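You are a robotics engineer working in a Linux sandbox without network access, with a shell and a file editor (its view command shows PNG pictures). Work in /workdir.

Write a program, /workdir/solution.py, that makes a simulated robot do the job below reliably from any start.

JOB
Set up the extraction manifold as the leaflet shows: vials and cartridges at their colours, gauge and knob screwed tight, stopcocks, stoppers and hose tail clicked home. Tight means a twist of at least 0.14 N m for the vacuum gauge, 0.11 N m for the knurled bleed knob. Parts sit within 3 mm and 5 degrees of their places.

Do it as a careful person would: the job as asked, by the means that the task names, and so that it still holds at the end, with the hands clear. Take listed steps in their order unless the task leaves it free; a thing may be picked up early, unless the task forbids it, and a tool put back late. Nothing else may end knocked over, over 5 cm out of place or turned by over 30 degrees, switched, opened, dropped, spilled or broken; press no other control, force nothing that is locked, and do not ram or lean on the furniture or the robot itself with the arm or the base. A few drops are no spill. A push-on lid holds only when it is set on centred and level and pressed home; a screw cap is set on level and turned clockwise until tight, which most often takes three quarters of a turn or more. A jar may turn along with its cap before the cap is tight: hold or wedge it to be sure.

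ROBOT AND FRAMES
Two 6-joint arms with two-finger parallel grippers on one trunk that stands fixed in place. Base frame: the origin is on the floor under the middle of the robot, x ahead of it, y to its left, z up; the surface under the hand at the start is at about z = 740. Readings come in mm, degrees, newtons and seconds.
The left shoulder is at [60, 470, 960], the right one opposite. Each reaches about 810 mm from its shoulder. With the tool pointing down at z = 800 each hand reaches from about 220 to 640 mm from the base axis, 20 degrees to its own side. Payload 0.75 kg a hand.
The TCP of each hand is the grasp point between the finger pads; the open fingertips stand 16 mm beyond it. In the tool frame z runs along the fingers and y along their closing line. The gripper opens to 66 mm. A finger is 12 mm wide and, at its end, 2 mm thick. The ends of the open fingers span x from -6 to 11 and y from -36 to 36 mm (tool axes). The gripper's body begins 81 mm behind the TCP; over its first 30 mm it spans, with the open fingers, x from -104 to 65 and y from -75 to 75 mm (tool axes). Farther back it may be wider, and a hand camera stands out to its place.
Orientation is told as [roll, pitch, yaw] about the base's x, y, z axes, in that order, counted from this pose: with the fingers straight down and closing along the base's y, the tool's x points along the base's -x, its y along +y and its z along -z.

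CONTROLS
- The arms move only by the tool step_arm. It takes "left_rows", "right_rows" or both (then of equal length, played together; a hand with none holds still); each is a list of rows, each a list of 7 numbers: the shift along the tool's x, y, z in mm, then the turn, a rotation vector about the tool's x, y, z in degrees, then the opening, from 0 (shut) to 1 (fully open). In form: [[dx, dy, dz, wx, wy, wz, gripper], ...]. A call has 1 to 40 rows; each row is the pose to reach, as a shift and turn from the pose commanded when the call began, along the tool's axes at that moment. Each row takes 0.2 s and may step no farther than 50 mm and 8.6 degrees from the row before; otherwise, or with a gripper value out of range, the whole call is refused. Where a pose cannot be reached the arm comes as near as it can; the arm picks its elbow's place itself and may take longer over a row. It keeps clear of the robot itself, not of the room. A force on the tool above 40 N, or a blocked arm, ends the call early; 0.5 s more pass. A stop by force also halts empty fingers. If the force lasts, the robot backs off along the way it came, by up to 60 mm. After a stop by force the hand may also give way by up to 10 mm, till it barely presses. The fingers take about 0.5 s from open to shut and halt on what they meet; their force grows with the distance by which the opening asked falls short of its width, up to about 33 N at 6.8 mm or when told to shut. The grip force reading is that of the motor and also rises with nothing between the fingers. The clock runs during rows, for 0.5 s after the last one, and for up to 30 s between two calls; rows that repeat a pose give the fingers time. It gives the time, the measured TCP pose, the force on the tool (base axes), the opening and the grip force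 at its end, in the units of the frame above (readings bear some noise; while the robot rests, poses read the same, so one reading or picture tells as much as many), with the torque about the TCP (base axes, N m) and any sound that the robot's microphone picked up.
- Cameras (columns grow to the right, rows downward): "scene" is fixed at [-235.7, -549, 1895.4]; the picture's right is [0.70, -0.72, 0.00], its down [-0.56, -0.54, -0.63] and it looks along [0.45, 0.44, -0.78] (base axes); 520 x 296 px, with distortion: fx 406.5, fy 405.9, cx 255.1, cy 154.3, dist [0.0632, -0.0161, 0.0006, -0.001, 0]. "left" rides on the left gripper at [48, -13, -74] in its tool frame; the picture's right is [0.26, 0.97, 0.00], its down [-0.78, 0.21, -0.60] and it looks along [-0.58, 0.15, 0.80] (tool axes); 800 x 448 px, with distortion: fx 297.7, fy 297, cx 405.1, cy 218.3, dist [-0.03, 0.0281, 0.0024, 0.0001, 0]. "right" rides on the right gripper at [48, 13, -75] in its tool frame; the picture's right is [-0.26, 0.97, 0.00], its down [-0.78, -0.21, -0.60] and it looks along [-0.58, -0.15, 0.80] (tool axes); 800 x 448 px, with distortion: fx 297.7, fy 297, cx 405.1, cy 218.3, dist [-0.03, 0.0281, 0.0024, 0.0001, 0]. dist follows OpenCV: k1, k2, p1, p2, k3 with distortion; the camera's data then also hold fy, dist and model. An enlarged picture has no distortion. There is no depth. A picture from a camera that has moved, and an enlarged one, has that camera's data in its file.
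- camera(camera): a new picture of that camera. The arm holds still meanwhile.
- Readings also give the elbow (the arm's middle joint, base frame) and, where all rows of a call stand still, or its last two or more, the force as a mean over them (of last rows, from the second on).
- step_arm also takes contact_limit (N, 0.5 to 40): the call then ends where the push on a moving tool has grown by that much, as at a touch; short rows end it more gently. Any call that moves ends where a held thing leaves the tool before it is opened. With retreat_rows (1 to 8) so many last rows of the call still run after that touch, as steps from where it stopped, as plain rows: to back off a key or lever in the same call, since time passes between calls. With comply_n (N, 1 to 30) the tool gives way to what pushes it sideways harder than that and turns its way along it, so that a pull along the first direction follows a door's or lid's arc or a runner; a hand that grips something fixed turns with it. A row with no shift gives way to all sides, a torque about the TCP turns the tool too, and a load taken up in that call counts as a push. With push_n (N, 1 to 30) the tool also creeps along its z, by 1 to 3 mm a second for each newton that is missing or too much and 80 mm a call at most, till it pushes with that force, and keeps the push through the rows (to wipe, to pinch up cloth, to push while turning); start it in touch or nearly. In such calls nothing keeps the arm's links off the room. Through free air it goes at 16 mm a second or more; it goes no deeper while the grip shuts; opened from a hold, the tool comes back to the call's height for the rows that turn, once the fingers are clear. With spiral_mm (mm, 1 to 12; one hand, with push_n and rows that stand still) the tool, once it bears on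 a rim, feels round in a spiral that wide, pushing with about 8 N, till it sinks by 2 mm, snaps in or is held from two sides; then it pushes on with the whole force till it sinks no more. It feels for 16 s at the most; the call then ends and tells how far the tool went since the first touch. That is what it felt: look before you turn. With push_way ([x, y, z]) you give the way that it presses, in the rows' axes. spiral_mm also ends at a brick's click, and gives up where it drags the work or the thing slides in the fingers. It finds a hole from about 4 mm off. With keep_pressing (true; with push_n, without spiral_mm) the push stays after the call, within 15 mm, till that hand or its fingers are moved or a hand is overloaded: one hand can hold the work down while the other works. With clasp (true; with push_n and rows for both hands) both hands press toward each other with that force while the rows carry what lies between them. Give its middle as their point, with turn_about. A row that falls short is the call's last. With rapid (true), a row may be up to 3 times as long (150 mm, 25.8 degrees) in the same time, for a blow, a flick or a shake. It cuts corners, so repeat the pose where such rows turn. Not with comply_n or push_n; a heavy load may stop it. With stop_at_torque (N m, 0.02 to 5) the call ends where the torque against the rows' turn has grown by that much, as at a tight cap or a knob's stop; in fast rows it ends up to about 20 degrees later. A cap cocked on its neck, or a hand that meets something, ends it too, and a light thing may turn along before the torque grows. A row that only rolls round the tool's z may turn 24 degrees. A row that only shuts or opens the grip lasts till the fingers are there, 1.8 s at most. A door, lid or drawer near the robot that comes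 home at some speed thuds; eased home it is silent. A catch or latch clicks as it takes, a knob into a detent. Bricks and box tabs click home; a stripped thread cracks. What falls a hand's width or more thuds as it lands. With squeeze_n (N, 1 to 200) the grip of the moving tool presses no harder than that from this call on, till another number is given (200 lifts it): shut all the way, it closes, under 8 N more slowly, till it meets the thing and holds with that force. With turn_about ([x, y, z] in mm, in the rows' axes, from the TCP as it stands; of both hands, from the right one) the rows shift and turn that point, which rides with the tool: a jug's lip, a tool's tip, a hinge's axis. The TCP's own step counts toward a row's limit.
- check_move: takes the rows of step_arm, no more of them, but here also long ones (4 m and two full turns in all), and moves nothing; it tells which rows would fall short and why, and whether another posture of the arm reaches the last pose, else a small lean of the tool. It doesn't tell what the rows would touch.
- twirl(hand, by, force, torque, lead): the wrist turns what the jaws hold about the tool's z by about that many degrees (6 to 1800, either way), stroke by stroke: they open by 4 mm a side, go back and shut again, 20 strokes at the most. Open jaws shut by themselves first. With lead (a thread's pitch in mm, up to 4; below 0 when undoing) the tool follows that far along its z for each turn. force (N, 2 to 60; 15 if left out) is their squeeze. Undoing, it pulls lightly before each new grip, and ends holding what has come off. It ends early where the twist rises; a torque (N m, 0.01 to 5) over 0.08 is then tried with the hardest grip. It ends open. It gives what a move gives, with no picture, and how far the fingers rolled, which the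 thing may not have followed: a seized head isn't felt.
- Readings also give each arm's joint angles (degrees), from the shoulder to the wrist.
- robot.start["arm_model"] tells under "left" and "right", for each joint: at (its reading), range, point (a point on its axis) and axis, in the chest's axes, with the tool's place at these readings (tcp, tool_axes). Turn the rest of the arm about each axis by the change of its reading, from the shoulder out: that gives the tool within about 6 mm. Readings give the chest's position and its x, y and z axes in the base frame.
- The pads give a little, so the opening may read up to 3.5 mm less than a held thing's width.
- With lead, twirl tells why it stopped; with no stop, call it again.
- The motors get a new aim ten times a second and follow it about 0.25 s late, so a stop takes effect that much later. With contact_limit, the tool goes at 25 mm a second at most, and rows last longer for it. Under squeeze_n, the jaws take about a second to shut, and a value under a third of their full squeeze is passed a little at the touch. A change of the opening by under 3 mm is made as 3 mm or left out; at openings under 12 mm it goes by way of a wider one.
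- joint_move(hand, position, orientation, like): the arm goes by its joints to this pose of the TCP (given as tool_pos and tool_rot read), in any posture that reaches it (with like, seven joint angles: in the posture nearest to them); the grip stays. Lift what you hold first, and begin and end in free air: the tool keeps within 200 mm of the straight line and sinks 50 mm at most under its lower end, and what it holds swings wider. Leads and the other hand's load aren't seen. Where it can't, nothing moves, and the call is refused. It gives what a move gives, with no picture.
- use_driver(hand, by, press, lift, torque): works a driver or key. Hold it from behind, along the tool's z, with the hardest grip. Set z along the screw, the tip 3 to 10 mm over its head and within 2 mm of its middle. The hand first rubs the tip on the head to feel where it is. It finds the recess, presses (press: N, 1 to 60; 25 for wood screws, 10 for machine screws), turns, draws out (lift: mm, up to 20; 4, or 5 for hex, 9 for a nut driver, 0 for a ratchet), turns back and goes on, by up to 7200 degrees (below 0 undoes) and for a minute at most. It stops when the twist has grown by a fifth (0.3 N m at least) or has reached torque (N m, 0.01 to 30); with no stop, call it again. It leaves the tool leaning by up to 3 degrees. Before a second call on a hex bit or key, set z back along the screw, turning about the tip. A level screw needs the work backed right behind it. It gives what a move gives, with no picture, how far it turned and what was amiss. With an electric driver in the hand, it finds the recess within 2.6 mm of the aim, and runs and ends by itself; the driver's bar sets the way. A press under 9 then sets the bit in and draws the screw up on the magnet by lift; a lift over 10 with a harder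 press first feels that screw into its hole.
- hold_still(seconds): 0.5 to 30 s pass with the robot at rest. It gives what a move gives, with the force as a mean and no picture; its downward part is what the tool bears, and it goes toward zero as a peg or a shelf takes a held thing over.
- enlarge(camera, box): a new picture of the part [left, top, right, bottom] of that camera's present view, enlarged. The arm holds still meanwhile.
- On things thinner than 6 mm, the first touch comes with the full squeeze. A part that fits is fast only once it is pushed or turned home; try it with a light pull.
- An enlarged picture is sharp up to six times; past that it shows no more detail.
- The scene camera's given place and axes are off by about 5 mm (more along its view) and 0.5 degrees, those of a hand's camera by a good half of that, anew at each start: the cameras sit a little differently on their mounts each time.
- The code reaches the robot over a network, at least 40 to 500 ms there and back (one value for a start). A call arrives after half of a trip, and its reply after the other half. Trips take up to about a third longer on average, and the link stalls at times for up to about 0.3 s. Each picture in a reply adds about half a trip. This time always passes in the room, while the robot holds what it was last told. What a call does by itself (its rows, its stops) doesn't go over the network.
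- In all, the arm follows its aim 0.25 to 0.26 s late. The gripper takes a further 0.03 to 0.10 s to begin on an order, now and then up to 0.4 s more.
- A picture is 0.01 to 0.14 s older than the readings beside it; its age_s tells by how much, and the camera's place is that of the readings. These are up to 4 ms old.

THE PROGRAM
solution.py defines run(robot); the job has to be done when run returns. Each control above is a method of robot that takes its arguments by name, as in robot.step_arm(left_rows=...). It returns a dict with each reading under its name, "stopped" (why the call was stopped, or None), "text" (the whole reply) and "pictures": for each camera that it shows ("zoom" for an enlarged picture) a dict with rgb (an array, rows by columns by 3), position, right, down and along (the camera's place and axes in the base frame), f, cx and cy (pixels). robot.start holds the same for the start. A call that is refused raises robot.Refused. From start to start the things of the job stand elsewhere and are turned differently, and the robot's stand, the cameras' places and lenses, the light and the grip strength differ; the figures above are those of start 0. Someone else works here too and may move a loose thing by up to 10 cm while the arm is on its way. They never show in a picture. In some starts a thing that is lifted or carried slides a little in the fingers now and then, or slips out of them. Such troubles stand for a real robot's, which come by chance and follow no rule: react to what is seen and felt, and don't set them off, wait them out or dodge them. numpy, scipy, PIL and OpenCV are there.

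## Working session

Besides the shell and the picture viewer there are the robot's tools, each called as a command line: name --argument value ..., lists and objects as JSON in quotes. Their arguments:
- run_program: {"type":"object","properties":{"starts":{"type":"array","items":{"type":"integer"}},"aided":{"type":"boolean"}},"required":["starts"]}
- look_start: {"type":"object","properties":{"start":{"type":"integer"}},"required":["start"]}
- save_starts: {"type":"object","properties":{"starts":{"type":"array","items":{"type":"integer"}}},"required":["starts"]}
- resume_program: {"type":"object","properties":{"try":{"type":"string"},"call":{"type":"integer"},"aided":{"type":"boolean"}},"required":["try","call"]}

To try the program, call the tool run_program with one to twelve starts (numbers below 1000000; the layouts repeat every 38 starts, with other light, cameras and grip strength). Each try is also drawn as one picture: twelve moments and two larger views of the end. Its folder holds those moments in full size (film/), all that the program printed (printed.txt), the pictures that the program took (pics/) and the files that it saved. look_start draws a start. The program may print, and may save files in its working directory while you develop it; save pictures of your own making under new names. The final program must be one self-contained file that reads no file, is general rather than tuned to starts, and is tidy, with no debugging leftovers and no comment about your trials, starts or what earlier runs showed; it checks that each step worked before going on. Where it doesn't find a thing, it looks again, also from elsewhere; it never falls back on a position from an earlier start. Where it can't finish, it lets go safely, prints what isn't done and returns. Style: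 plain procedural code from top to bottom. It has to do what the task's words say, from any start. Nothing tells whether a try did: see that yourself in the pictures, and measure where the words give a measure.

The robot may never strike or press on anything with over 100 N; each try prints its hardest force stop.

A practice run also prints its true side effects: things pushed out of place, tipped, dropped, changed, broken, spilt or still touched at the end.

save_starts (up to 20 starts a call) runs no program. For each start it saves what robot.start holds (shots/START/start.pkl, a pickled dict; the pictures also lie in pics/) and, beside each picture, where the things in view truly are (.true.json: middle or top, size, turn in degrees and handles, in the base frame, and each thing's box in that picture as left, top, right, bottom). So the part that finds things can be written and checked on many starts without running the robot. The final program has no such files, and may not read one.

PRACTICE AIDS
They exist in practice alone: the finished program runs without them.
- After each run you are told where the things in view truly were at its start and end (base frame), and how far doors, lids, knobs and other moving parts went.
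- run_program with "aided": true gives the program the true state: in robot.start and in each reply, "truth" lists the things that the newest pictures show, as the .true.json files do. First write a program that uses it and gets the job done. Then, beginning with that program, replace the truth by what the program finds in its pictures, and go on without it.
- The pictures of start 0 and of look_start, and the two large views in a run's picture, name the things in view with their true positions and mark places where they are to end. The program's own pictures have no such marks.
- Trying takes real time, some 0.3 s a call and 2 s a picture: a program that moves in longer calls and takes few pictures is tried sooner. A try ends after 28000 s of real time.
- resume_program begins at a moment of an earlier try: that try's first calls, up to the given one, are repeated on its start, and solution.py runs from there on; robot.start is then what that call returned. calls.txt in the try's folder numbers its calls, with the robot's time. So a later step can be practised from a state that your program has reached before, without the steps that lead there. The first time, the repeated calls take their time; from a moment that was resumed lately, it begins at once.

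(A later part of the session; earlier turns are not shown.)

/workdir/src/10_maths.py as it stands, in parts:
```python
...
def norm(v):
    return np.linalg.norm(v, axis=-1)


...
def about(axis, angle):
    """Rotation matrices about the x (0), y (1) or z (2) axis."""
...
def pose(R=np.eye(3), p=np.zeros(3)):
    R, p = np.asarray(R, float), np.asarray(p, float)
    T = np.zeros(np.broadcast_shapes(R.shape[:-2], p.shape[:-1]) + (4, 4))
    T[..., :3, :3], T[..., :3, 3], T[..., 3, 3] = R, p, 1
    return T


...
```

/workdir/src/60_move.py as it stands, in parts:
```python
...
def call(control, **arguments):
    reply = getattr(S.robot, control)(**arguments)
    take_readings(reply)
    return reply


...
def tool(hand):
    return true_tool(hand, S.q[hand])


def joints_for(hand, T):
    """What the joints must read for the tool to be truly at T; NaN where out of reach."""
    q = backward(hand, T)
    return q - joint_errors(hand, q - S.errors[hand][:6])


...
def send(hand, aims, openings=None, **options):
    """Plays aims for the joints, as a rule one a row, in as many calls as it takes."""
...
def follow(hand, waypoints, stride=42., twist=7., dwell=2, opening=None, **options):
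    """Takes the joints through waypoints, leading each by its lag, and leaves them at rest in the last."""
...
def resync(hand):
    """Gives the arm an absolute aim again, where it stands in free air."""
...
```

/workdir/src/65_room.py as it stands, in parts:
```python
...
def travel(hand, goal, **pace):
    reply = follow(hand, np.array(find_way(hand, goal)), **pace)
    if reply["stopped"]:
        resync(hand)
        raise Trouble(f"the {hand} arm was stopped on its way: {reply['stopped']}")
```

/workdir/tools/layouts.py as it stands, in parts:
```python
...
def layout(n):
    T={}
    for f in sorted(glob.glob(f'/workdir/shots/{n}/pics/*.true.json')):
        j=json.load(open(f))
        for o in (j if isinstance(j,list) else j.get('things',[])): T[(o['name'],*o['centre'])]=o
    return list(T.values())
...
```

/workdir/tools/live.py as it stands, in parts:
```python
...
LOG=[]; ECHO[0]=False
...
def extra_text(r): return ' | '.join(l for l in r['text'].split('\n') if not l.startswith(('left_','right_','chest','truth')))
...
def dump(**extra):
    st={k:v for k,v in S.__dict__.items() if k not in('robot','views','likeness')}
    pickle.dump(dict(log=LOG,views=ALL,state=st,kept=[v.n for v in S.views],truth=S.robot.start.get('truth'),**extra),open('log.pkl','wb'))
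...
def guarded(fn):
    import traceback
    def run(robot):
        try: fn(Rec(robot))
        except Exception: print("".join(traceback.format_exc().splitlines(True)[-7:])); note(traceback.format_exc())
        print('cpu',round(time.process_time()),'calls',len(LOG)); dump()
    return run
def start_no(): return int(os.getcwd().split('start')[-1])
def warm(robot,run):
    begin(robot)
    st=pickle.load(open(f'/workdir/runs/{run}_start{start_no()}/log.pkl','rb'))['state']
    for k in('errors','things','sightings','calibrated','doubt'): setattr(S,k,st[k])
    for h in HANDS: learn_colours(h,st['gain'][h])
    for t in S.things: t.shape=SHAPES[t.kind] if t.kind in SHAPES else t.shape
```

```bash
cd /workdir && cat tools/lib.py tools/live.py tools/collect.py tools/layouts.py tools/t_seek.py tools/recal.py solution.py
```

```text
"""dev: load the src parts as one namespace"""
import glob, sys, pickle, time, json, os
os.environ.setdefault('OMP_NUM_THREADS','1'); os.environ.setdefault('OPENBLAS_NUM_THREADS','1')
import numpy as np, cv2
np.set_printoptions(precision=2,suppress=True,linewidth=190)
cv2.setNumThreads(1)
NOTES=[]; ECHO=[True]; CLOCK=[0]
def note(*a):
    line=f'{CLOCK[0]:.0f} '+' '.join(f'{x:.2f}' if isinstance(x,(float,np.floating)) else str(x) for x in a)
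    if ECHO[0]: print(line)
    else:
        with open('notes.txt','a') as f: f.write(line+'\n')
for _f in sorted(glob.glob('/workdir/src/[0-9]*.py')): exec(compile(open(_f).read(),_f,'exec'),globals())
def overlay(view,T,shape,im=None,k=1,marks=True,reach=3):
    im=cv2.resize(view.rgb[...,::-1],None,fx=k,fy=k,interpolation=cv2.INTER_CUBIC) if im is None else im
    e=find_edges(view,T,shape,reach); uv=pixels(view,apply(T,e.X))
    for p,t,w in zip(uv,e.target,e.weight):
        good=w>.4 and norm(p-t)<1+view.f/900
        cv2.circle(im,tuple(np.rint(((p+.5)*k-.5)*16).astype(int)),12,(0,255,0) if good else (255,0,255),-1,cv2.LINE_AA,4)
    return im
def crop(view,T,shape,im,k=1,m=15):
    uv=pixels(view,apply(T,np.vstack([p.points for p in shape])))*k
    a=np.maximum(uv.min(0)-m,0).astype(int); b=(uv.max(0)+m).astype(int)
    return im[a[1]:max(b[1],a[1]+1),a[0]:max(b[0],a[0]+1)]
def sheet(ims,cols,w,h,out='/workdir/v/m.png',labels=None):
    rows=(len(ims)+cols-1)//cols; o=np.zeros((rows*h,cols*w,3),np.uint8)
    for k,i in enumerate(ims):
        if i.size==0: continue
        s=min(w/i.shape[1],h/i.shape[0]); i=cv2.resize(i,(max(1,int(i.shape[1]*s)),max(1,int(i.shape[0]*s))),interpolation=cv2.INTER_AREA if s<1 else cv2.INTER_CUBIC)
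        r,c=divmod(k,cols); o[r*h:r*h+i.shape[0],c*w:c*w+i.shape[1]]=i
        if labels: cv2.putText(o,str(labels[k]),(c*w+3,r*h+14),0,0.45,(0,255,255),1,cv2.LINE_AA)
    cv2.imwrite(out,o)
def load_run(run,names=None):
    import ana
    L=pickle.load(open(f'/workdir/runs/{run}/log.pkl','rb')); st=L[0][2]
    S.errors={h:np.zeros(15) for h in HANDS}; S.gain={h:np.ones(3) for h in HANDS}; S.sightings=[]; S.calibrated=False; S.likeness={}; S.shyness=.01
    S.given_mount={h:inv(tool_reading(st,h))@picture_pose(st['pictures'][h]) for h in HANDS}
    V=[]
    for p in ana.pics(run):
        h=p['hand']
        if h=='scene': continue
        v=make_view(h,p,backward_near(h,picture_pose(p)@inv(S.given_mount[h]),joint_reading(p['rd'],h)),p['rd'][h+'_width']); v.name=p.get('name'); v.zoom=p['zoom']; v.truth=p.get('truth'); V.append(v)
    for h in HANDS:
        if any(v.hand==h for v in V): learn_colours(h,table_gain([v for v in V if v.hand==h]))
    return st,V
def grid_(l,w,n,m,at=(0,0)): return np.stack(np.meshgrid(np.linspace(-l/2,l/2,n),np.linspace(-w/2,w/2,m)),-1).reshape(-1,2)+at
def ring_(l,w,n,m,at=(0,0)):
    g=grid_(l,w,n,m); return g[(abs(g[:,0])>l/2-1)|(abs(g[:,1])>w/2-1)]+at
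def tune(fn,x0,V,Ts,free_pose=True,reaches=(5,3,2),sig=3.,names=None):
    """shape dimensions from views; Ts: poses in the cameras' frames"""
    x=np.array(x0,float); x0=x.copy(); Ts=list(Ts); n=len(x)
    for reach in reaches:
        sh=fn(x); N=np.eye(n)/sig**2; g=(x0-x)/sig**2; res=[]; var=[fn(x+.05*d) for d in np.eye(n)]
        for k,v in enumerate(V):
            if free_pose: Ts[k]=fit_shape([v],[np.eye(4)],sh,Ts[k],spread(Ts[k],5,2),(reach,)).T
            T=Ts[k]; e=find_edges(v,T,sh,reach)
            if len(e.X)<5: continue
            miss,Jp=edge_equations(v,T,e); uv=pixels(v,apply(T,e.X))
            def dist(p):
                H=cv2.convexHull(pixels(v,apply(T,p.points)).astype(np.float32)); return np.array([cv2.pointPolygonTest(H,(float(a),float(b)),True) for a,b in uv])
            D=np.array([dist(p) for p in sh]); own=abs(D).argmin(0); J=np.zeros((len(uv),n))
            for j in range(n):
                for i,p in enumerate(var[j]):
                    if (own==i).any() and not np.array_equal(p.points,sh[i].points): J[own==i,j]=((dist(p)-D[i])/.05)[own==i]
            w=e.weight/(1+(miss/(reach/3))**2); A=np.c_[J,Jp]; H=A.T@(A*w[:,None]); b=A.T@(w*miss)
            if free_pose:
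                K=H[:n,n:]@np.linalg.inv(H[n:,n:]+np.linalg.inv(spread(T,5,2))); N+=H[:n,:n]-K@H[n:,:n]; g+=b[:n]-K@b[n:]
            else: N+=H[:n,:n]; g+=b[:n]
            res+=list(abs(miss[e.weight>.5]))
        x=x+np.linalg.solve(N,g)
    print('tuned',x,'+-',np.sqrt(np.diag(np.linalg.inv(N)))*.5,'res',np.round(np.median(res),2),len(res))
    return x,Ts
def restore(run):
    D=pickle.load(open(f'/workdir/runs/{run}/log.pkl','rb')); S.__dict__.clear(); S.__dict__.update(D['state']); S.likeness={}
    for h in S.gain: learn_colours(h,S.gain[h])
    V=[]
    for d in D['views']:
        v=Record(**{k:x for k,x in d.items() if k not in('png','blank')}); v.rgb=cv2.imdecode(d['png'],1); v.blank=np.unpackbits(d['blank']).reshape(448,800); v.maps={}; v.hidden=finger_mask(v,(-1,1),3); V.append(v)
    S.views=[V[k] for k in D['kept']]
    for t in S.things: t.shape=SHAPES[t.kind] if t.kind in SHAPES else t.shape
    return D,V
def report_cal(free=True,rows=True):
    if free:
        for t in S.things:
            if t.kind in PLATES: t.stay.slack=spread(t.T,[100,100,10],[.1,.1,50])
    calibrate(8)
    for h in HANDS: print(h,S.errors[h]*np.r_[[57.3]*9,1,1,1,[57.3]*3])
    print({t.kind:np.round(t.stay.T[2,3]-t.stay.height,1).item() for t in S.things if t.kind in PLATES})
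    for s in S.sightings:
        if s.plate:
            m=gap(s.stay.T,true_tool(s.hand,s.q)@mount(s.hand)@s.seen); 
            if rows: print(s.hand,s.plate.kind,round(s.misfit,1),np.r_[s.stay.T[:3,:3]@m[:3],s.stay.T[:3,:3]@m[3:]/DEG],weight_torque(s.hand,s.q)[1:3])
    print('misfit',np.percentile([s.misfit for s in S.sightings],[50,80,100]))
"""dev harness for live experiments"""
import sys; sys.path.insert(0,'/workdir/tools')
from lib import *
import lib
LOG=[]; ECHO[0]=False
class Rec:
    def __init__(s,robot): s.r=robot; s.start=robot.start; s.Refused=robot.Refused
    def __getattr__(s,k):
        def f(**kw):
            t=time.time(); r=getattr(s.r,k)(**kw)
            LOG.append((k,kw,{a:b for a,b in r.items() if a!='pictures'},time.time()-t)); CLOCK[0]=r.get('time_s',CLOCK[0]); return r
        return f
def save(**extra): pickle.dump(dict(log=LOG,**extra),open('log.pkl','wb'))
def extra_text(r): return ' | '.join(l for l in r['text'].split('\n') if not l.startswith(('left_','right_','chest','truth')))
ALL=[]
_take=take_view
def _logged(*a,**k):
    v=_take(*a,**k); v.n=len(ALL); v.tag=getattr(S,'tag',''); v.truth=LOG[-1][2].get('truth')
    d={a:b for a,b in v.__dict__.items() if a not in('rgb','hidden','maps','blank')}; d['png']=cv2.imencode('.png',v.rgb,[cv2.IMWRITE_PNG_COMPRESSION,1])[1]; d['blank']=np.packbits(v.blank); d['call']=len(LOG); ALL.append(d); return v
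lib.take_view=take_view=_logged
def dump(**extra):
    st={k:v for k,v in S.__dict__.items() if k not in('robot','views','likeness')}
    pickle.dump(dict(log=LOG,views=ALL,state=st,kept=[v.n for v in S.views],truth=S.robot.start.get('truth'),**extra),open('log.pkl','wb'))
def truth_of(name): return [o for o in S.robot.start['truth'] if name in o['name']]

def all_truth():
    T={}
    for r in [S.robot.start]+[l[2] for l in LOG]:
        for o in r.get('truth') or []: T[(o['name'],*o['centre'])]=o
    return list(T.values())
def guarded(fn):
    import traceback
    def run(robot):
        try: fn(Rec(robot))
        except Exception: print("".join(traceback.format_exc().splitlines(True)[-7:])); note(traceback.format_exc())
        print('cpu',round(time.process_time()),'calls',len(LOG)); dump()
    return run
def start_no(): return int(os.getcwd().split('start')[-1])
def warm(robot,run):
    begin(robot)
    st=pickle.load(open(f'/workdir/runs/{run}_start{start_no()}/log.pkl','rb'))['state']
    for k in('errors','things','sightings','calibrated','doubt'): setattr(S,k,st[k])
    for h in HANDS: learn_colours(h,st['gain'][h])
    for t in S.things: t.shape=SHAPES[t.kind] if t.kind in SHAPES else t.shape
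import sys; sys.path.insert(0,'/workdir/tools')
from live import *
@guarded
def run(robot):
    begin(robot); find_plates()
    park('right'); calibrate_arm('left',12); park('left'); calibrate_arm('right',10); S.calibrated=True; calibrate(5)
    print('misfit',np.array([s.misfit for s in S.sightings]).round(0).astype(int))
    S.unknown[0].shape[0]=block(700,2000,0,835,(540,0))
    for x,y in ((300,-100),(300,-330),(480,-380),(600,-200),(500,-50)):
        S.views.append(view_point('right',np.array([x,y,750.]),(300,380),1.8,steepest=35) or S.views[-1])
    seen=set()
    for o in all_truth():
        key=(o['name'].split()[-1],o['tilt']>20,o['foot_top_z'][0]>742)
        if key in seen or o['centre'][1]>100 or key[0] in('chamber','holder','cover','carrier','leaflet','vial'): continue
        seen.add(key); un=[]; S.tag=o
        for k in range(3):
            P=np.array(o['centre'],float); q,sight=viewpoints('right',P,(170,230),72,1500,known('tray'))
            if not len(q): break
            cost=effort('right',q)*.3+3*abs(angle_between(sight,-EZ)-[1.2,1.1,.4][k])+sum(8*np.maximum(1.2-angle_between(sight,u),0) for u in un)
            i=cost.argmin(); un.append(sight[i]); travel('right',q[i],dwell=3); take_view('right',P,2.5 if key[0]=='cartridge' else 5)
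    park('right')
    for o,z in ((truth_of('vial')[1],2.5),(truth_of('red collection')[0],2.5),(truth_of('carrier')[0],1.6),(truth_of('cover')[0],1.6),(truth_of('chamber')[0],1.5),(dict(name='block',centre=middle_of(known('chamber')[0])),3)):
        un=[]; S.tag=o
        for k in range(4 if z!=2.5 else 1):
            P=np.array(o['centre'],float); q,sight=viewpoints('left',P,(200,280),78,3000,[t for t in S.things if t.kind!='tray'])
            if not len(q): break
            cost=effort('left',q)*.3+3*abs(angle_between(sight,-EZ)-[1.3,1.3,.9,.3][k])+sum(8*np.maximum(1.2-angle_between(sight,u),0) for u in un)
            i=cost.argmin(); un.append(sight[i]); travel('left',q[i],dwell=3); take_view('left',P,z)
    park('left')
import sys; sys.path.insert(0,'/workdir/tools')
from lib import *
def layout(n):
    T={}
    for f in sorted(glob.glob(f'/workdir/shots/{n}/pics/*.true.json')):
        j=json.load(open(f))
        for o in (j if isinstance(j,list) else j.get('things',[])): T[(o['name'],*o['centre'])]=o
    return list(T.values())
if __name__=='__main__':
    print(layout(0)[0])
    for n in range(38):
        L=layout(n); c=[o for o in L if 'chamber' in o['name']][0]
        T=level(*c['centre'][:2],740,c['yaw']*DEG if 'yaw' in c else c['turn']*DEG)@shift(-54,0,0)
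        s=f"{n:2d} {T[0,3]:.0f},{T[1,3]:4.0f} yaw {yaw_of(T)/DEG:4.0f} "
        for k,p in [*STUDS.items(),('p-',(-84,0)),('p+',(84,0))]:
            X=apply(T,[*p,0]); s+=f" {k[:2]} "+'/'.join(f"{norm((X-SHOULDER[h])[:2]):.0f}" for h in HANDS)
        for k in('carrier','cover'):
            for o in L:
                if k in o['name']: s+=f" {k[:2]} {norm((np.array(o['centre'])-SHOULDER['left'])[:2]):.0f}"
        s+=' | '+' '.join(o['name'].split()[-1][:5]+str(o['tilt']) for o in L if o['tilt']>10)
        print(s)
import sys; sys.path.insert(0,'/workdir/tools')
from recal import *
def cached(run):
    f=f'/workdir/runs/{run}/recal.pkl'
    D,V=restore(run)
    if not os.path.exists(f):
        D,V=recal(run); pickle.dump((S.errors,S.things),open(f,'wb'))
    S.errors,S.things=pickle.load(open(f,'rb'))
    for t in S.things: t.shape=SHAPES[t.kind]
    return D,V
if __name__=='__main__':
  for run in sys.argv[1:]:
    D,V=cached(run); W=[v for v in V if not v.tag and v.f<600]; print(run,len(W))
    maps={}; t0=time.time()
    for kind in sorted(RESTS,key=lambda k:['gauge','knob','cartridge','vial','stopcock','stopper','hose tail'].index(family(k))):
        t=time.time(); F=seek_part(kind,W,BENCH,tries=4+PART_COUNTS[kind],maps=maps); dt=time.time()-t
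        print(kind,f'{dt:.1f}s',[(o['centre'],o['tilt']) for o in D['truth'] if all(w in o['name'].split() for w in kind.split())])
        n=0; seen=[]
        for f in F:
            c=apply(f.T,[0,0,HEIGHT[kind]/2]); dup=[k for k in seen if norm((k[0]-c)[:2])<20]
            if dup and dup[0][1]: continue
            if dup: dup[0][1]=1
            else: seen.append([c,0]); n+=1
            if n>PART_COUNTS[kind]+1: break
            if not dup and n<=PART_COUNTS[kind] and f.rating>.3: S.things.append(Record(kind=kind,T=f.T,shape=SHAPES[kind]))
            if dup: print(f'       ({f.rating:.2f} {f.mode.name})')
            else: print(f'   {"*" if n<=PART_COUNTS[kind] else " "}{f.rating:.2f} sh {f.share:.2f} col {f.colours:.2f} vote {f.score:.2f}',f.mode.name,round(f.height),c.round(),round(angle_between(f.T[:3,2],EZ)/DEG),len(f.views))
import sys; sys.path.insert(0,'/workdir/tools')
from lib import *
def recal(run,free=False,rows=False,upto=999):
    D,V=restore(run); fingers=[s for s in S.sightings if not s.plate]
    for it in range(2):
        S.sightings=list(fingers)
        for v in V[:upto]:
            for p in S.things:
                C=camera_of(v); X=apply(inv(C),middle_of(p))
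                if not 60<X[2]<450 or look_up(v.hidden,pixels(v,X[None]),1)[0]: continue
                f=fit_shape([v],[C],p.shape,p.T,spread(p.T,8,2),(10,5,3,2))
                if f.share>.65 and f.counts[0]>80: note_sighting(v,p,inv(C)@f.T,f.firmness); S.sightings[-1].n=v.n
        if free:
            for t in S.things: t.stay.slack=spread(t.T,[100,100,10],[.1,.1,50])
        calibrate(6)
        for t in S.things: t.T=t.stay.T
    report_cal(free,rows); return D,V
if __name__=='__main__':
    for r in sys.argv[1:]:
        D,V=recal(r,True)
        for o in D['truth']:
            for t in S.things:
                if t.kind in o['name']: print('  ',t.kind,apply(t.T,[54*(t.kind=='chamber'),0,0])[:2]-o['centre'][:2],round(yaw_of(t.T)/DEG-o['yaw'],1),end='')
        print()
import sys; sys.path.insert(0,'/workdir/tools')
from live import *
W={0: [('hose', [257.0, -80.0, 765.0]), ('knob', [282.0, -167.0, 770.0]), ('gauge', [246.0, -288.0, 762.0])], 7: [('hose', [303.0, -26.0, 747.0]), ('knob', [321.0, -135.0, 770.0]), ('gauge', [339.0, -238.0, 780.0])], 30: [('hose', [332.0, -92.0, 760.0]), ('gauge', [396.0, -210.0, 780.0])]}
@guarded
def run(robot):
    warm(robot,'014')
    S.unknown[0].shape[0]=block(700,2000,0,835,(540,0))
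    for n,P in W[start_no()]:
        un=[]; S.tag=n
        for k in range(3):
            P=np.array(P,float); q,sight=viewpoints('right',P,(170,230),75,3000,known('tray'))
            if not len(q): break
            cost=effort('right',q)*.3+3*abs(angle_between(sight,-EZ)-[1.25,1.1,.5][k])+sum(8*np.maximum(1.2-angle_between(sight,u),0) for u in un)
            i=cost.argmin(); un.append(sight[i]); travel('right',q[i],dwell=3); take_view('right',P,4.5)
    park('right')
    S.tag='gripper'
    # the left hand seen from the right one
    for yaw,w in ((0,66),(1.57,66),(1.57,12)):
        T=pose(about(2,yaw)@TOOL_DOWN,[330,40,930]); travel('left',joints_for('left',T)); send('left',np.array([S.aim['left']]*4),w)
        if yaw==0:
            R=np.c_[[1,0,0],[0,0,-1],[0,1,0]]@about(2,np.pi); q,sight=viewpoints('right',np.array([330,40,1010.]),(280,380),95,6000)
            i=angle_between(sight,EY).argmin(); travel('right',q[i],dwell=3)
        take_view('right',np.array([330,40,1010.]),1.5)
```

View /workdir/start0/pics/000_scene.png

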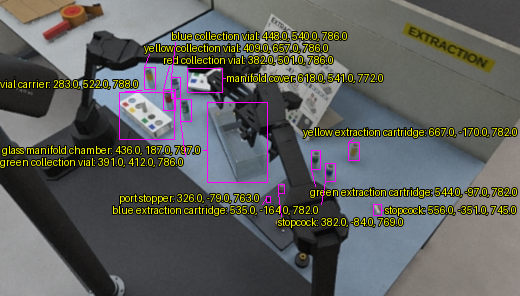

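```bash
cd /workdir && python tools/layouts.py; ls runs; ps aux --sort=-%cpu | head -5; nproc; free -m
```

```text
{'name': 'glass manifold chamber', 'centre': [436.0, 187.0, 797.0], 'size': [348.0, 110.0, 115.0], 'yaw': 65.0, 'tilt': 0, 'foot_top_z': [740.0, 855.0], 'box': [207, 102, 267, 182]}
 0 413, 138 yaw   65  ga 433/881 kn 493/868 ho 496/914 p- 517/620 p+ 465/787 ca 229 co 562 | stopc90
 1 339, 219 yaw  -83  ga 539/610 kn 495/588 ho 537/550 p- 317/818 p+ 443/671 ca 231 co 567 | stopc90 stopc90
 2 504, 132 yaw -112  ga 654/585 kn 593/583 ho 618/539 p- 542/830 p+ 586/667 ca 264 co 570 | stopc90 stopc90
 3 492, 122 yaw  -90  ga 701/618 kn 648/587 ho 685/554 p- 506/802 p+ 611/667 ca 211 co 582 | stopc90 stopc90
 4 462, 117 yaw   97  ga 394/840 kn 454/859 ho 432/896 p- 600/651 p+ 475/777 ca 213 co 587 | stopc90
 5 489, 146 yaw -118  ga 619/577 kn 557/586 ho 579/540 p- 531/834 p+ 558/667 ca 228 co 587 | stopc90 stopc90
 6 499,  47 yaw  153  ga 452/633 kn 445/693 ho 402/694 p- 690/703 p+ 530/664 ca 221 co 552 | stopc90 stopc90
 7 458, 137 yaw   81  ga 426/884 kn 488/887 ho 481/930 p- 567/650 p+ 481/803 ca 219 co 543 | cartr88 stopc90 stopc90 stopp90
 8 383, 236 yaw  -54  ga 580/733 kn 549/680 ho 595/667 p- 320/821 p+ 480/739 ca 226 co 496 | cartr89 stopc90 stopp90 gauge63
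 9 461, 250 yaw  -90  ga 587/690 kn 531/669 ho 565/631 p- 423/898 p+ 503/752 ca 241 co 533 | stopc90
10 452, 272 yaw -157  ga 378/688 kn 326/745 ho 312/715 p- 497/906 p+ 390/776 ca 233 co 499 | stopc90 stopc90
11 326, 197 yaw    2  ga 505/831 kn 523/771 ho 561/799 p- 330/689 p+ 442/756 ca 199 co 567 | cartr89 stopc90 stopp90
12 365, 183 yaw  -41  ga 599/722 kn 583/662 ho 628/661 p- 335/749 p+ 503/703 ca 244 co 498 | stopc90
13 483, 319 yaw  -91  ga 557/755 kn 498/738 ho 528/699 p- 430/971 p+ 483/821 ca 259 co 625 | cartr89 stopc90 stopc90 stopp90
14 365, 344 yaw -125  ga 367/688 kn 304/724 ho 320/681 p- 358/951 p+ 322/788 ca 242 co 433 | stopc90
15 363, 123 yaw    6  ga 566/800 kn 591/744 ho 625/777 p- 418/625 p+ 514/716 ca 219 co 471 | stopc90 stopc90 stopp90
16 444, 143 yaw -167  ga 449/586 kn 397/646 ho 384/622 p- 558/785 p+ 459/666 ca 190 co 450 | stopc90 stopc90
17 484, 323 yaw  -92  ga 554/757 kn 494/741 ho 523/701 p- 431/975 p+ 480/825 ca 245 co 550 | stopc90 stopp90
18 410,  56 yaw   62  ga 475/810 kn 536/797 ho 535/842 p- 578/548 p+ 516/716 ca 223 co 550 | cartr88 stopc90 stopc90 stopp90
19 405, 201 yaw  -50  ga 620/733 kn 593/677 ho 639/669 p- 356/791 p+ 520/727 ca 248 co 577 | cartr88 stopc90
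20 416,  71 yaw   -1  ga 654/780 kn 675/724 ho 712/757 p- 482/607 p+ 595/696 ca 215 co 582 | stopc90
21 543, 188 yaw  -80  ga 707/727 kn 655/687 ho 693/662 p- 509/876 p+ 617/761 ca 284 co 676 | stopc90 stopp90
22 439, 218 yaw  146  ga 276/794 kn 295/847 ho 249/861 p- 539/782 p+ 371/797 ca 219 co 501 | stopc90 stopp90
23 475, 275 yaw -162  ga 376/709 kn 331/767 ho 309/741 p- 523/916 p+ 402/793 ca 243 co 566 | stopc90
24 479, 145 yaw  -90  ga 675/624 kn 622/596 ho 659/561 p- 483/815 p+ 586/676 ca 239 co 554 | stopc90 stopc90
25 355, 252 yaw    4  ga 505/898 kn 517/838 ho 557/867 p- 308/747 p+ 434/821 ca 231 co 503 | cartr89 stopc90
26 511, 311 yaw -127  ga 486/720 kn 424/747 ho 429/702 p- 510/986 p+ 460/819 ca 255 co 598 | cartr88 cartr77 stopc90
27 443,   7 yaw  112  ga 422/696 kn 463/730 ho 423/760 p- 682/576 p+ 522/657 ca 233 co 576 | cartr88 stopc90 stopp90
28 448, 183 yaw  142  ga 302/776 kn 323/827 ho 278/842 p- 566/753 p+ 398/774 ca 249 co 528 | cartr89 stopp90
29 480, 228 yaw  -89  ga 618/687 kn 563/663 ho 597/627 p- 447/887 p+ 533/745 ca 216 co 636 | cartr88 stopc90 stopp90
30 534, 245 yaw  -82  ga 661/756 kn 607/721 ho 642/691 p- 484/923 p+ 575/798 ca 278 co 543 | cartr88 stopc90 stopp90
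31 359, 198 yaw  -89  ga 560/590 kn 512/573 ho 552/533 p- 352/809 p+ 466/657 ca 201 co 535 | stopc90
32 477, 289 yaw  -98  ga 555/713 kn 494/704 ho 522/662 p- 439/945 p+ 483/788 ca 280 co 536 | stopc90
33 447,  99 yaw  128  ga 354/739 kn 384/782 ho 340/805 p- 619/668 p+ 453/719 ca 215 co 477 | stopc90
34 376, 118 yaw  -89  ga 635/536 kn 589/513 ho 630/476 p- 413/742 p+ 539/596 ca 236 co 549 | stopc90 stopc90 stopp90
35 441, 208 yaw   90  ga 362/928 kn 425/936 ho 417/978 p- 515/706 p+ 421/852 ca 280 co 611 | cartr88 stopc90 stopc90
36 351, 208 yaw  -25  ga 561/782 kn 556/719 ho 601/729 p- 312/745 p+ 473/740 ca 205 co 455 | cartr88 stopc90 stopc90 stopp90
37 498, 184 yaw  152  ga 349/761 kn 359/819 ho 313/825 p- 607/800 p+ 439/783 ca 220 co 540 | stopp90
002_start1
004_start0
005_start0
006_start0
007_start0
007_start11
007_start3
007_start5
007_start7
007_start9
008_start0
008_start7
009_start0
010_start0
010_start3
011_start3
012_start0
012_start30
012_start7
013_start0
014_start0
014_start30
014_start7
015_start0
015_start30
015_start7
USER       PID %CPU %MEM    VSZ   RSS TTY      STAT START   TIME COMMAND
root         1  0.5  0.3  65660 13308 ?        S<Ll 11:33   0:36 /process_api --firecracker-init --addr 0.0.0.0:2024 --max-ws-buffer-size 32768 --block-local-connections --log-vsock-port 5002 --control-vsock-port 5001 --listen-vsock-port 2024 --tcp-readiness-only --auth-required
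root       677  0.4  0.0      0     0 ?        I    11:33   0:34 [kdamond.0]
2
               total        used        free      shared  buff/cache   available
Mem:            3984         344        3457          13         405        3640
Swap:              0           0           0
```

```bash
cd /workdir && python - <<'E'
import sys; sys.path.insert(0,'tools')
from layouts import *
for n in (0,7,30):
    print(n)
    for o in layout(n): print('  ',o['name'],o['centre'],o['tilt'],o['yaw'],o.get('foot_top_z'))
print(layout(0)[1])
E
cat runs/014_start0/printed.txt | head -40; ls runs/014_start0 runs/014_start0/film
```

```text
0
   glass manifold chamber [436.0, 187.0, 797.0] 0 65.0 [740.0, 855.0]
   vial carrier [283.0, 522.0, 788.0] 0 -91.0 [740.0, 836.0]
   manifold cover [618.0, 541.0, 772.0] 0 -147.0 [740.0, 804.0]
   red collection vial [382.0, 501.0, 786.0] 0 145.0 [740.0, 832.0]
   red extraction cartridge [442.0, -133.0, 790.0] 0 -95.0 [748.0, 833.0]
   yellow collection vial [409.0, 657.0, 786.0] 0 171.0 [740.0, 832.0]
   yellow extraction cartridge [667.0, -170.0, 782.0] 0 42.0 [740.0, 825.0]
   green collection vial [391.0, 412.0, 786.0] 0 -88.0 [740.0, 832.0]
   green extraction cartridge [544.0, -97.0, 782.0] 0 -31.0 [740.0, 825.0]
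   blue collection vial [448.0, 540.0, 786.0] 0 -27.0 [740.0, 832.0]
   blue extraction cartridge [535.0, -164.0, 782.0] 0 -137.0 [740.0, 825.0]
   stopcock [382.0, -84.0, 769.0] 0 -95.0 [750.0, 788.0]
   stopcock [378.0, -127.0, 769.0] 0 -95.0 [750.0, 788.0]
   stopcock [375.0, -171.0, 769.0] 0 -95.0 [750.0, 788.0]
   stopcock [556.0, -351.0, 745.0] 90 -31.0 [737.0, 753.0]
   port stopper [326.0, -79.0, 763.0] 0 -95.0 [750.0, 776.0]
7
   glass manifold chamber [466.0, 190.0, 797.0] 0 81.0 [740.0, 855.0]
   vial carrier [277.0, 497.0, 788.0] 0 -94.0 [740.0, 836.0]
   manifold cover [598.0, 540.0, 772.0] 0 -175.0 [740.0, 804.0]
   red collection vial [331.0, 306.0, 786.0] 0 161.0 [740.0, 832.0]
   red extraction cartridge [596.0, -146.0, 782.0] 0 -31.0 [740.0, 825.0]
   yellow collection vial [383.0, 694.0, 786.0] 0 -167.0 [740.0, 832.0]
   yellow extraction cartridge [505.0, -221.0, 790.0] 0 -90.0 [748.0, 833.0]
   green collection vial [480.0, 438.0, 786.0] 0 24.0 [740.0, 832.0]
   green extraction cartridge [536.0, 2.0, 752.0] 88 -6.0 [732.0, 772.0]
   blue collection vial [391.0, 642.0, 786.0] 0 -112.0 [740.0, 832.0]
   blue extraction cartridge [573.0, -215.0, 782.0] 0 83.0 [740.0, 825.0]
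   stopcock [419.0, -48.0, 745.0] 90 92.0 [737.0, 753.0]
   stopcock [441.0, -133.0, 769.0] 0 -90.0 [750.0, 788.0]
   stopcock [441.0, -177.0, 769.0] 0 -90.0 [750.0, 788.0]
   stopcock [559.0, -289.0, 745.0] 90 14.0 [737.0, 753.0]
   port stopper [387.0, -27.0, 746.0] 90 10.0 [740.0, 753.0]
30
   glass manifold chamber [542.0, 192.0, 797.0] 0 -82.0 [740.0, 855.0]
   vial carrier [338.0, 483.0, 788.0] 0 -88.0 [740.0, 836.0]
   manifold cover [598.0, 540.0, 772.0] 0 -101.0 [740.0, 804.0]
   red collection vial [455.0, 484.0, 786.0] 0 -14.0 [740.0, 832.0]
   red extraction cartridge [555.0, -133.0, 790.0] 0 -90.0 [748.0, 833.0]
   yellow collection vial [425.0, 603.0, 786.0] 0 -9.0 [740.0, 832.0]
   yellow extraction cartridge [562.0, -299.0, 782.0] 0 50.0 [740.0, 825.0]
   green collection vial [394.0, 301.0, 786.0] 0 9.0 [740.0, 832.0]
   green extraction cartridge [582.0, -23.0, 752.0] 88 -5.0 [732.0, 772.0]
   blue collection vial [485.0, 562.0, 786.0] 0 34.0 [740.0, 832.0]
   blue extraction cartridge [615.0, -184.0, 782.0] 0 -85.0 [740.0, 825.0]
   stopcock [491.0, -41.0, 745.0] 90 163.0 [737.0, 753.0]
   stopcock [491.0, -133.0, 769.0] 0 -90.0 [750.0, 788.0]
   stopcock [491.0, -177.0, 769.0] 0 -90.0 [750.0, 788.0]
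   stopcock [491.0, -221.0, 769.0] 0 -90.0 [750.0, 788.0]
   port stopper [407.0, -8.0, 746.0] 90 177.0 [740.0, 753.0]
{'name': 'vial carrier', 'centre': [283.0, 522.0, 788.0], 'size': [220.0, 90.0, 96.0], 'yaw': -91.0, 'tilt': 0, 'foot_top_z': [740.0, 836.0], 'box': [119, 92, 174, 139]}
misfit [ 4 17 11  3  2  3  5  4 33  5  3  4  4  2  1  2  4  2  1  1  3  4  3  2  3  1  1]
cpu 20 calls 152
runs/014_start0:
calls.txt
film
film.png
log.pkl
notes.txt
pics
printed.txt
recal.pkl
solution.py

runs/014_start0/film:
00_0s.png
01_20s.png
02_55s.png
03_74s.png
04_95s.png
05_122s.png
06_146s.png
07_187s.png
08_230s.png
09_275s.png
10_350s.png
11_395s.png
```

View /workdir/runs/014_start0/film.png

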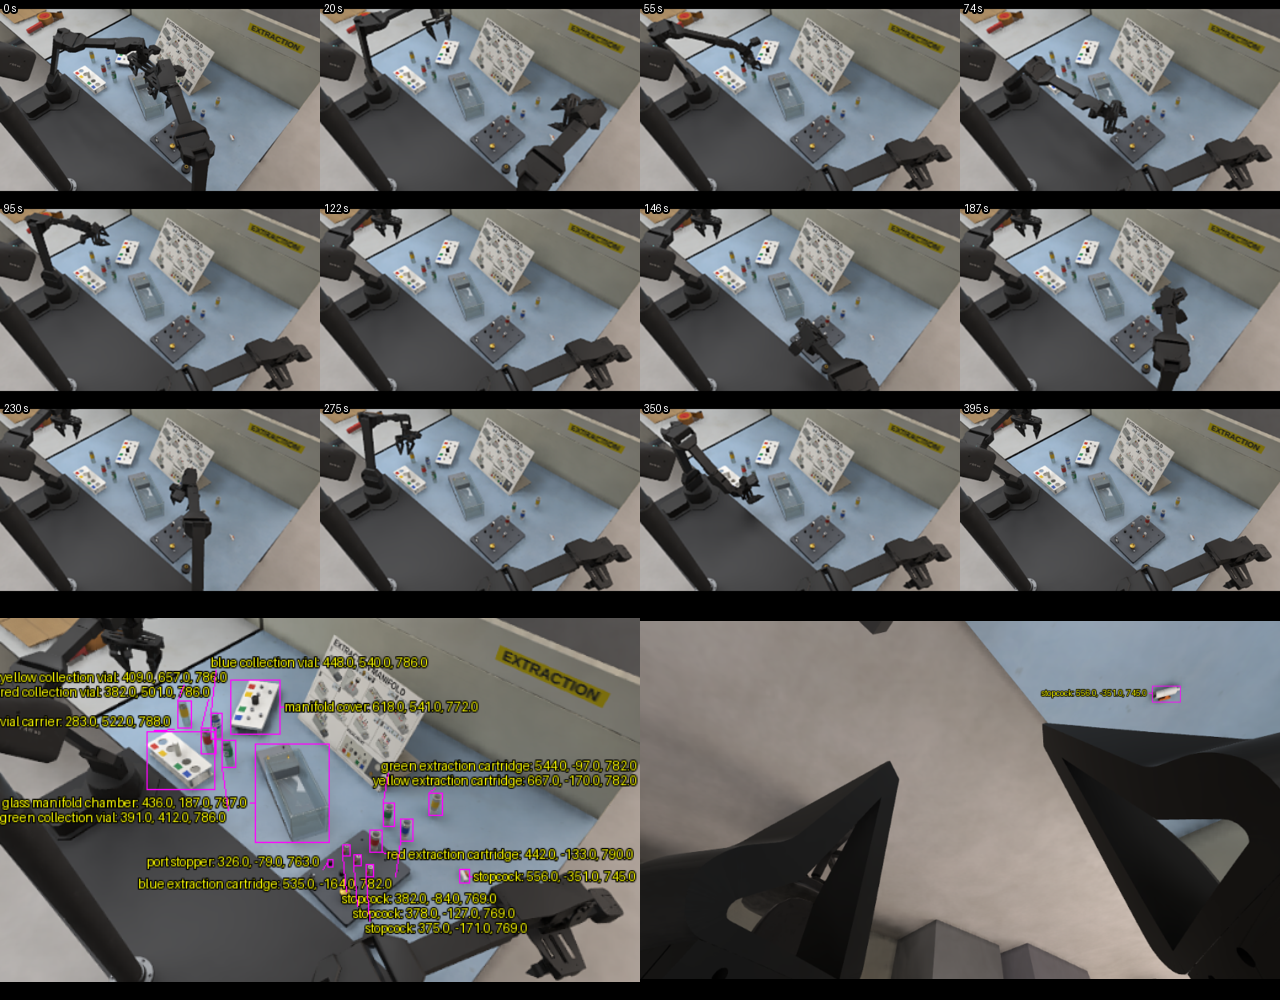

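```bash
cd /workdir && cat > solution.py <<'E'
import sys; sys.path.insert(0,'/workdir/tools')
from live import *
R=[]
def rec(tag,h,r): R.append((tag,h,S.aim[h].copy(),S.q[h].copy(),np.r_[r[h+'_contact_force'],r[h+'_torque']],r['time_s'],r['stopped'],extra_text(r)))
def go(robot):
    warm(robot,'014'); S.unknown=[S.unknown[1]]
    h='right'; P={0:(420,-390),7:(450,-400),30:(480,-410)}[start_no()]
    send(h,np.array([S.aim[h]]*3),0)
    for tilt,az,spin in {0:[(0,0,0),(40,1.2,0)],7:[(35,0,0),(35,-1.2,1.5)],30:[(20,2,1),(45,.5,0)]}[start_no()]:
        Rt=about(2,az)@about(1,-tilt*DEG)@about(2,spin)@TOOL_DOWN
        def at(z): return joints_for(h,pose(Rt,np.array([*P,TABLE+z])-Rt@[2,0,16.5]))
        travel(h,at(60)); rec('hover',h,LOG[-1][2])
        for z in (30,15,10):
            r=follow(h,at(z),stride=8,dwell=3); rec(('down',z,at(z)),h,r)
        base=S.aim[h]-at(10)
        for z in (6,2,-2,-6,-10,-14,-18,-22,-26,-30,-34):
            r=send(h,np.array([at(z)+base]*3)); rec(('press',z),h,r)
            if r['stopped'] or norm(r[h+'_contact_force'])>26: break
        r=call('hold_still',seconds=4); rec('hold',h,r)
        r=follow(h,at(8),stride=8,dwell=3); rec(('up',8,at(8)),h,r)
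        r=call('step_arm',right_rows=[[0,0,0,0,0,0,0]]*15,push_n=15,push_way=(tool(h)[:3,:3].T@-EZ).tolist()); rec('push',h,r)
        r=call('hold_still',seconds=1); rec('hold',h,r)
        up=tool(h)[:3,:3].T@EZ
        r=call('step_arm',right_rows=[[*(up*k*6),0,0,0,0] for k in (1,2,3,4,5,5,5)]); rec('back',h,r)
        resync(h); rec('resync',h,LOG[-1][2])
        travel(h,at(90))
    pickle.dump(R,open('R.pkl','wb'))
run=guarded(go)
E
```

```text
(no output)
```

run_program --starts '[0,7,30]' --aided true

```text
start 0: the program ran to its end; ended at 10 s after 4 calls; force stops 0; side effects: none; picture: runs/016_start0/film.png
truly, at the start (base frame, mm): glass manifold chamber middle [436.0, 187.0, 797.0], turned 65.0 degrees; vial carrier middle [283.0, 522.0, 788.0], turned -91.0 degrees; manifold cover middle [618.0, 541.0, 772.0], turned -147.0 degrees; red collection vial middle [382.0, 501.0, 786.0], turned 145.0 degrees; red extraction cartridge middle [442.0, -133.0, 790.0], turned -95.0 degrees; yellow collection vial middle [409.0, 657.0, 786.0], turned 171.0 degrees; yellow extraction cartridge middle [667.0, -170.0, 782.0], turned 42.0 degrees; green collection vial middle [391.0, 412.0, 786.0], turned -88.0 degrees; green extraction cartridge middle [544.0, -97.0, 782.0], turned -31.0 degrees; blue collection vial middle [448.0, 540.0, 786.0], turned -27.0 degrees; blue extraction cartridge middle [535.0, -164.0, 782.0], turned -137.0 degrees; stopcock middle [382.0, -84.0, 769.0], turned -95.0 degrees; stopcock middle [378.0, -127.0, 769.0], turned -95.0 degrees; stopcock middle [375.0, -171.0, 769.0], turned -95.0 degrees; stopcock middle [556.0, -351.0, 745.0], turned -31.0 degrees; port stopper middle [326.0, -79.0, 763.0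], turned -95.0 degrees
truly, at the end (base frame, mm): glass manifold chamber middle [436.0, 187.0, 797.0], turned 65.0 degrees; vial carrier middle [283.0, 522.0, 788.0], turned -91.0 degrees; manifold cover middle [618.0, 541.0, 772.0], turned -147.0 degrees; red collection vial middle [382.0, 501.0, 786.0], turned 145.0 degrees; red extraction cartridge middle [442.0, -133.0, 790.0], turned -95.0 degrees; yellow collection vial middle [409.0, 657.0, 786.0], turned 171.0 degrees; yellow extraction cartridge middle [667.0, -170.0, 782.0], turned 42.0 degrees; green collection vial middle [391.0, 412.0, 786.0], turned -88.0 degrees; green extraction cartridge middle [544.0, -97.0, 782.0], turned -31.0 degrees; blue collection vial middle [448.0, 540.0, 786.0], turned -27.0 degrees; blue extraction cartridge middle [535.0, -164.0, 782.0], turned -137.0 degrees; stopcock middle [382.0, -84.0, 769.0], turned -95.0 degrees; stopcock middle [378.0, -127.0, 769.0], turned -95.0 degrees; stopcock middle [375.0, -171.0, 769.0], turned -95.0 degrees; stopcock middle [556.0, -351.0, 745.0], turned -31.0 degrees; port stopper middle [326.0, -79.0, 763.0], turned -95.0 degrees
  File "/workdir/tools/live.py", line 34, in run
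    try: fn(Rec(robot))
         ~~^^^^^^^^^^^^
  File "solution.py", line 6, in go
    warm(robot,'014'); S.unknown=[S.unknown[1]]
                                  ~~~~~~~~~^^^
IndexError: list index out of range

cpu 1 calls 4

start 7: the program ran to its end; ended at 11 s after 4 calls; force stops 0; side effects: none; picture: runs/016_start7/film.png
truly, at the start (base frame, mm): glass manifold chamber middle [466.0, 190.0, 797.0], turned 81.0 degrees; vial carrier middle [277.0, 497.0, 788.0], turned -94.0 degrees; manifold cover middle [598.0, 540.0, 772.0], turned -175.0 degrees; red collection vial middle [331.0, 306.0, 786.0], turned 161.0 degrees; red extraction cartridge middle [596.0, -146.0, 782.0], turned -31.0 degrees; yellow collection vial middle [383.0, 694.0, 786.0], turned -167.0 degrees; yellow extraction cartridge middle [505.0, -221.0, 790.0], turned -90.0 degrees; green collection vial middle [480.0, 438.0, 786.0], turned 24.0 degrees; green extraction cartridge middle [536.0, 2.0, 752.0], turned -6.0 degrees; blue collection vial middle [391.0, 642.0, 786.0], turned -112.0 degrees; blue extraction cartridge middle [573.0, -215.0, 782.0], turned 83.0 degrees; stopcock middle [419.0, -48.0, 745.0], turned 92.0 degrees; stopcock middle [441.0, -133.0, 769.0], turned -90.0 degrees; stopcock middle [441.0, -177.0, 769.0], turned -90.0 degrees; stopcock middle [559.0, -289.0, 745.0], turned 14.0 degrees; port stopper middle [387.0, -27.0, 746.0], turned 10.0 degrees
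truly, at the end (base frame, mm): glass manifold chamber middle [466.0, 190.0, 797.0], turned 81.0 degrees; vial carrier middle [277.0, 497.0, 788.0], turned -94.0 degrees; manifold cover middle [598.0, 540.0, 772.0], turned -175.0 degrees; red collection vial middle [331.0, 306.0, 786.0], turned 161.0 degrees; red extraction cartridge middle [596.0, -146.0, 782.0], turned -31.0 degrees; yellow collection vial middle [383.0, 694.0, 786.0], turned -167.0 degrees; yellow extraction cartridge middle [505.0, -221.0, 790.0], turned -90.0 degrees; green collection vial middle [480.0, 438.0, 786.0], turned 24.0 degrees; green extraction cartridge middle [536.0, 2.0, 752.0], turned -6.0 degrees; blue collection vial middle [391.0, 642.0, 786.0], turned -112.0 degrees; blue extraction cartridge middle [573.0, -215.0, 782.0], turned 83.0 degrees; stopcock middle [559.0, -289.0, 745.0], turned 14.0 degrees; port stopper middle [387.0, -27.0, 746.0], turned 10.0 degrees; port stopper middle [385.0, -133.0, 763.0], turned -90.0 degrees; vacuum gauge middle [332.0, -243.0, 776.0], turned -178.0 degrees; knurled bleed knob middle [316.0, -138.0, 770.0], turned 163.0 degrees
  File "/workdir/tools/live.py", line 34, in run
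    try: fn(Rec(robot))
         ~~^^^^^^^^^^^^
  File "solution.py", line 6, in go
    warm(robot,'014'); S.unknown=[S.unknown[1]]
                                  ~~~~~~~~~^^^
IndexError: list index out of range

cpu 1 calls 4

start 30: the program ran to its end; ended at 10 s after 4 calls; force stops 0; side effects: none; picture: runs/016_start30/film.png
truly, at the start (base frame, mm): glass manifold chamber middle [542.0, 192.0, 797.0], turned -82.0 degrees; vial carrier middle [338.0, 483.0, 788.0], turned -88.0 degrees; manifold cover middle [598.0, 540.0, 772.0], turned -101.0 degrees; red collection vial middle [455.0, 484.0, 786.0], turned -14.0 degrees; red extraction cartridge middle [555.0, -133.0, 790.0], turned -90.0 degrees; yellow collection vial middle [425.0, 603.0, 786.0], turned -9.0 degrees; yellow extraction cartridge middle [562.0, -299.0, 782.0], turned 50.0 degrees; green collection vial middle [394.0, 301.0, 786.0], turned 9.0 degrees; green extraction cartridge middle [582.0, -23.0, 752.0], turned -5.0 degrees; blue collection vial middle [485.0, 562.0, 786.0], turned 34.0 degrees; blue extraction cartridge middle [615.0, -184.0, 782.0], turned -85.0 degrees; stopcock middle [491.0, -41.0, 745.0], turned 163.0 degrees; stopcock middle [491.0, -133.0, 769.0], turned -90.0 degrees; stopcock middle [491.0, -177.0, 769.0], turned -90.0 degrees; stopcock middle [491.0, -221.0, 769.0], turned -90.0 degrees; port stopper middle [407.0, -8.0, 746.0], turned 177.0 degrees
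truly, at the end (base frame, mm): glass manifold chamber middle [542.0, 192.0, 797.0], turned -82.0 degrees; vial carrier middle [338.0, 483.0, 788.0], turned -88.0 degrees; manifold cover middle [598.0, 540.0, 772.0], turned -101.0 degrees; red collection vial middle [455.0, 484.0, 786.0], turned -14.0 degrees; red extraction cartridge middle [555.0, -133.0, 790.0], turned -90.0 degrees; yellow collection vial middle [425.0, 603.0, 786.0], turned -9.0 degrees; yellow extraction cartridge middle [562.0, -299.0, 782.0], turned 50.0 degrees; green collection vial middle [394.0, 301.0, 786.0], turned 9.0 degrees; green extraction cartridge middle [582.0, -23.0, 752.0], turned -5.0 degrees; blue collection vial middle [485.0, 562.0, 786.0], turned 34.0 degrees; blue extraction cartridge middle [615.0, -184.0, 782.0], turned -85.0 degrees; stopcock middle [491.0, -41.0, 745.0], turned 163.0 degrees; stopcock middle [491.0, -133.0, 769.0], turned -90.0 degrees; stopcock middle [491.0, -177.0, 769.0], turned -90.0 degrees; stopcock middle [491.0, -221.0, 769.0], turned -90.0 degrees; port stopper middle [407.0, -8.0, 746.0], turned 177.0 degrees
  File "/workdir/tools/live.py", line 34, in run
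    try: fn(Rec(robot))
         ~~^^^^^^^^^^^^
  File "solution.py", line 6, in go
    warm(robot,'014'); S.unknown=[S.unknown[1]]
                                  ~~~~~~~~~^^^
IndexError: list index out of range

cpu 1 calls 4
```

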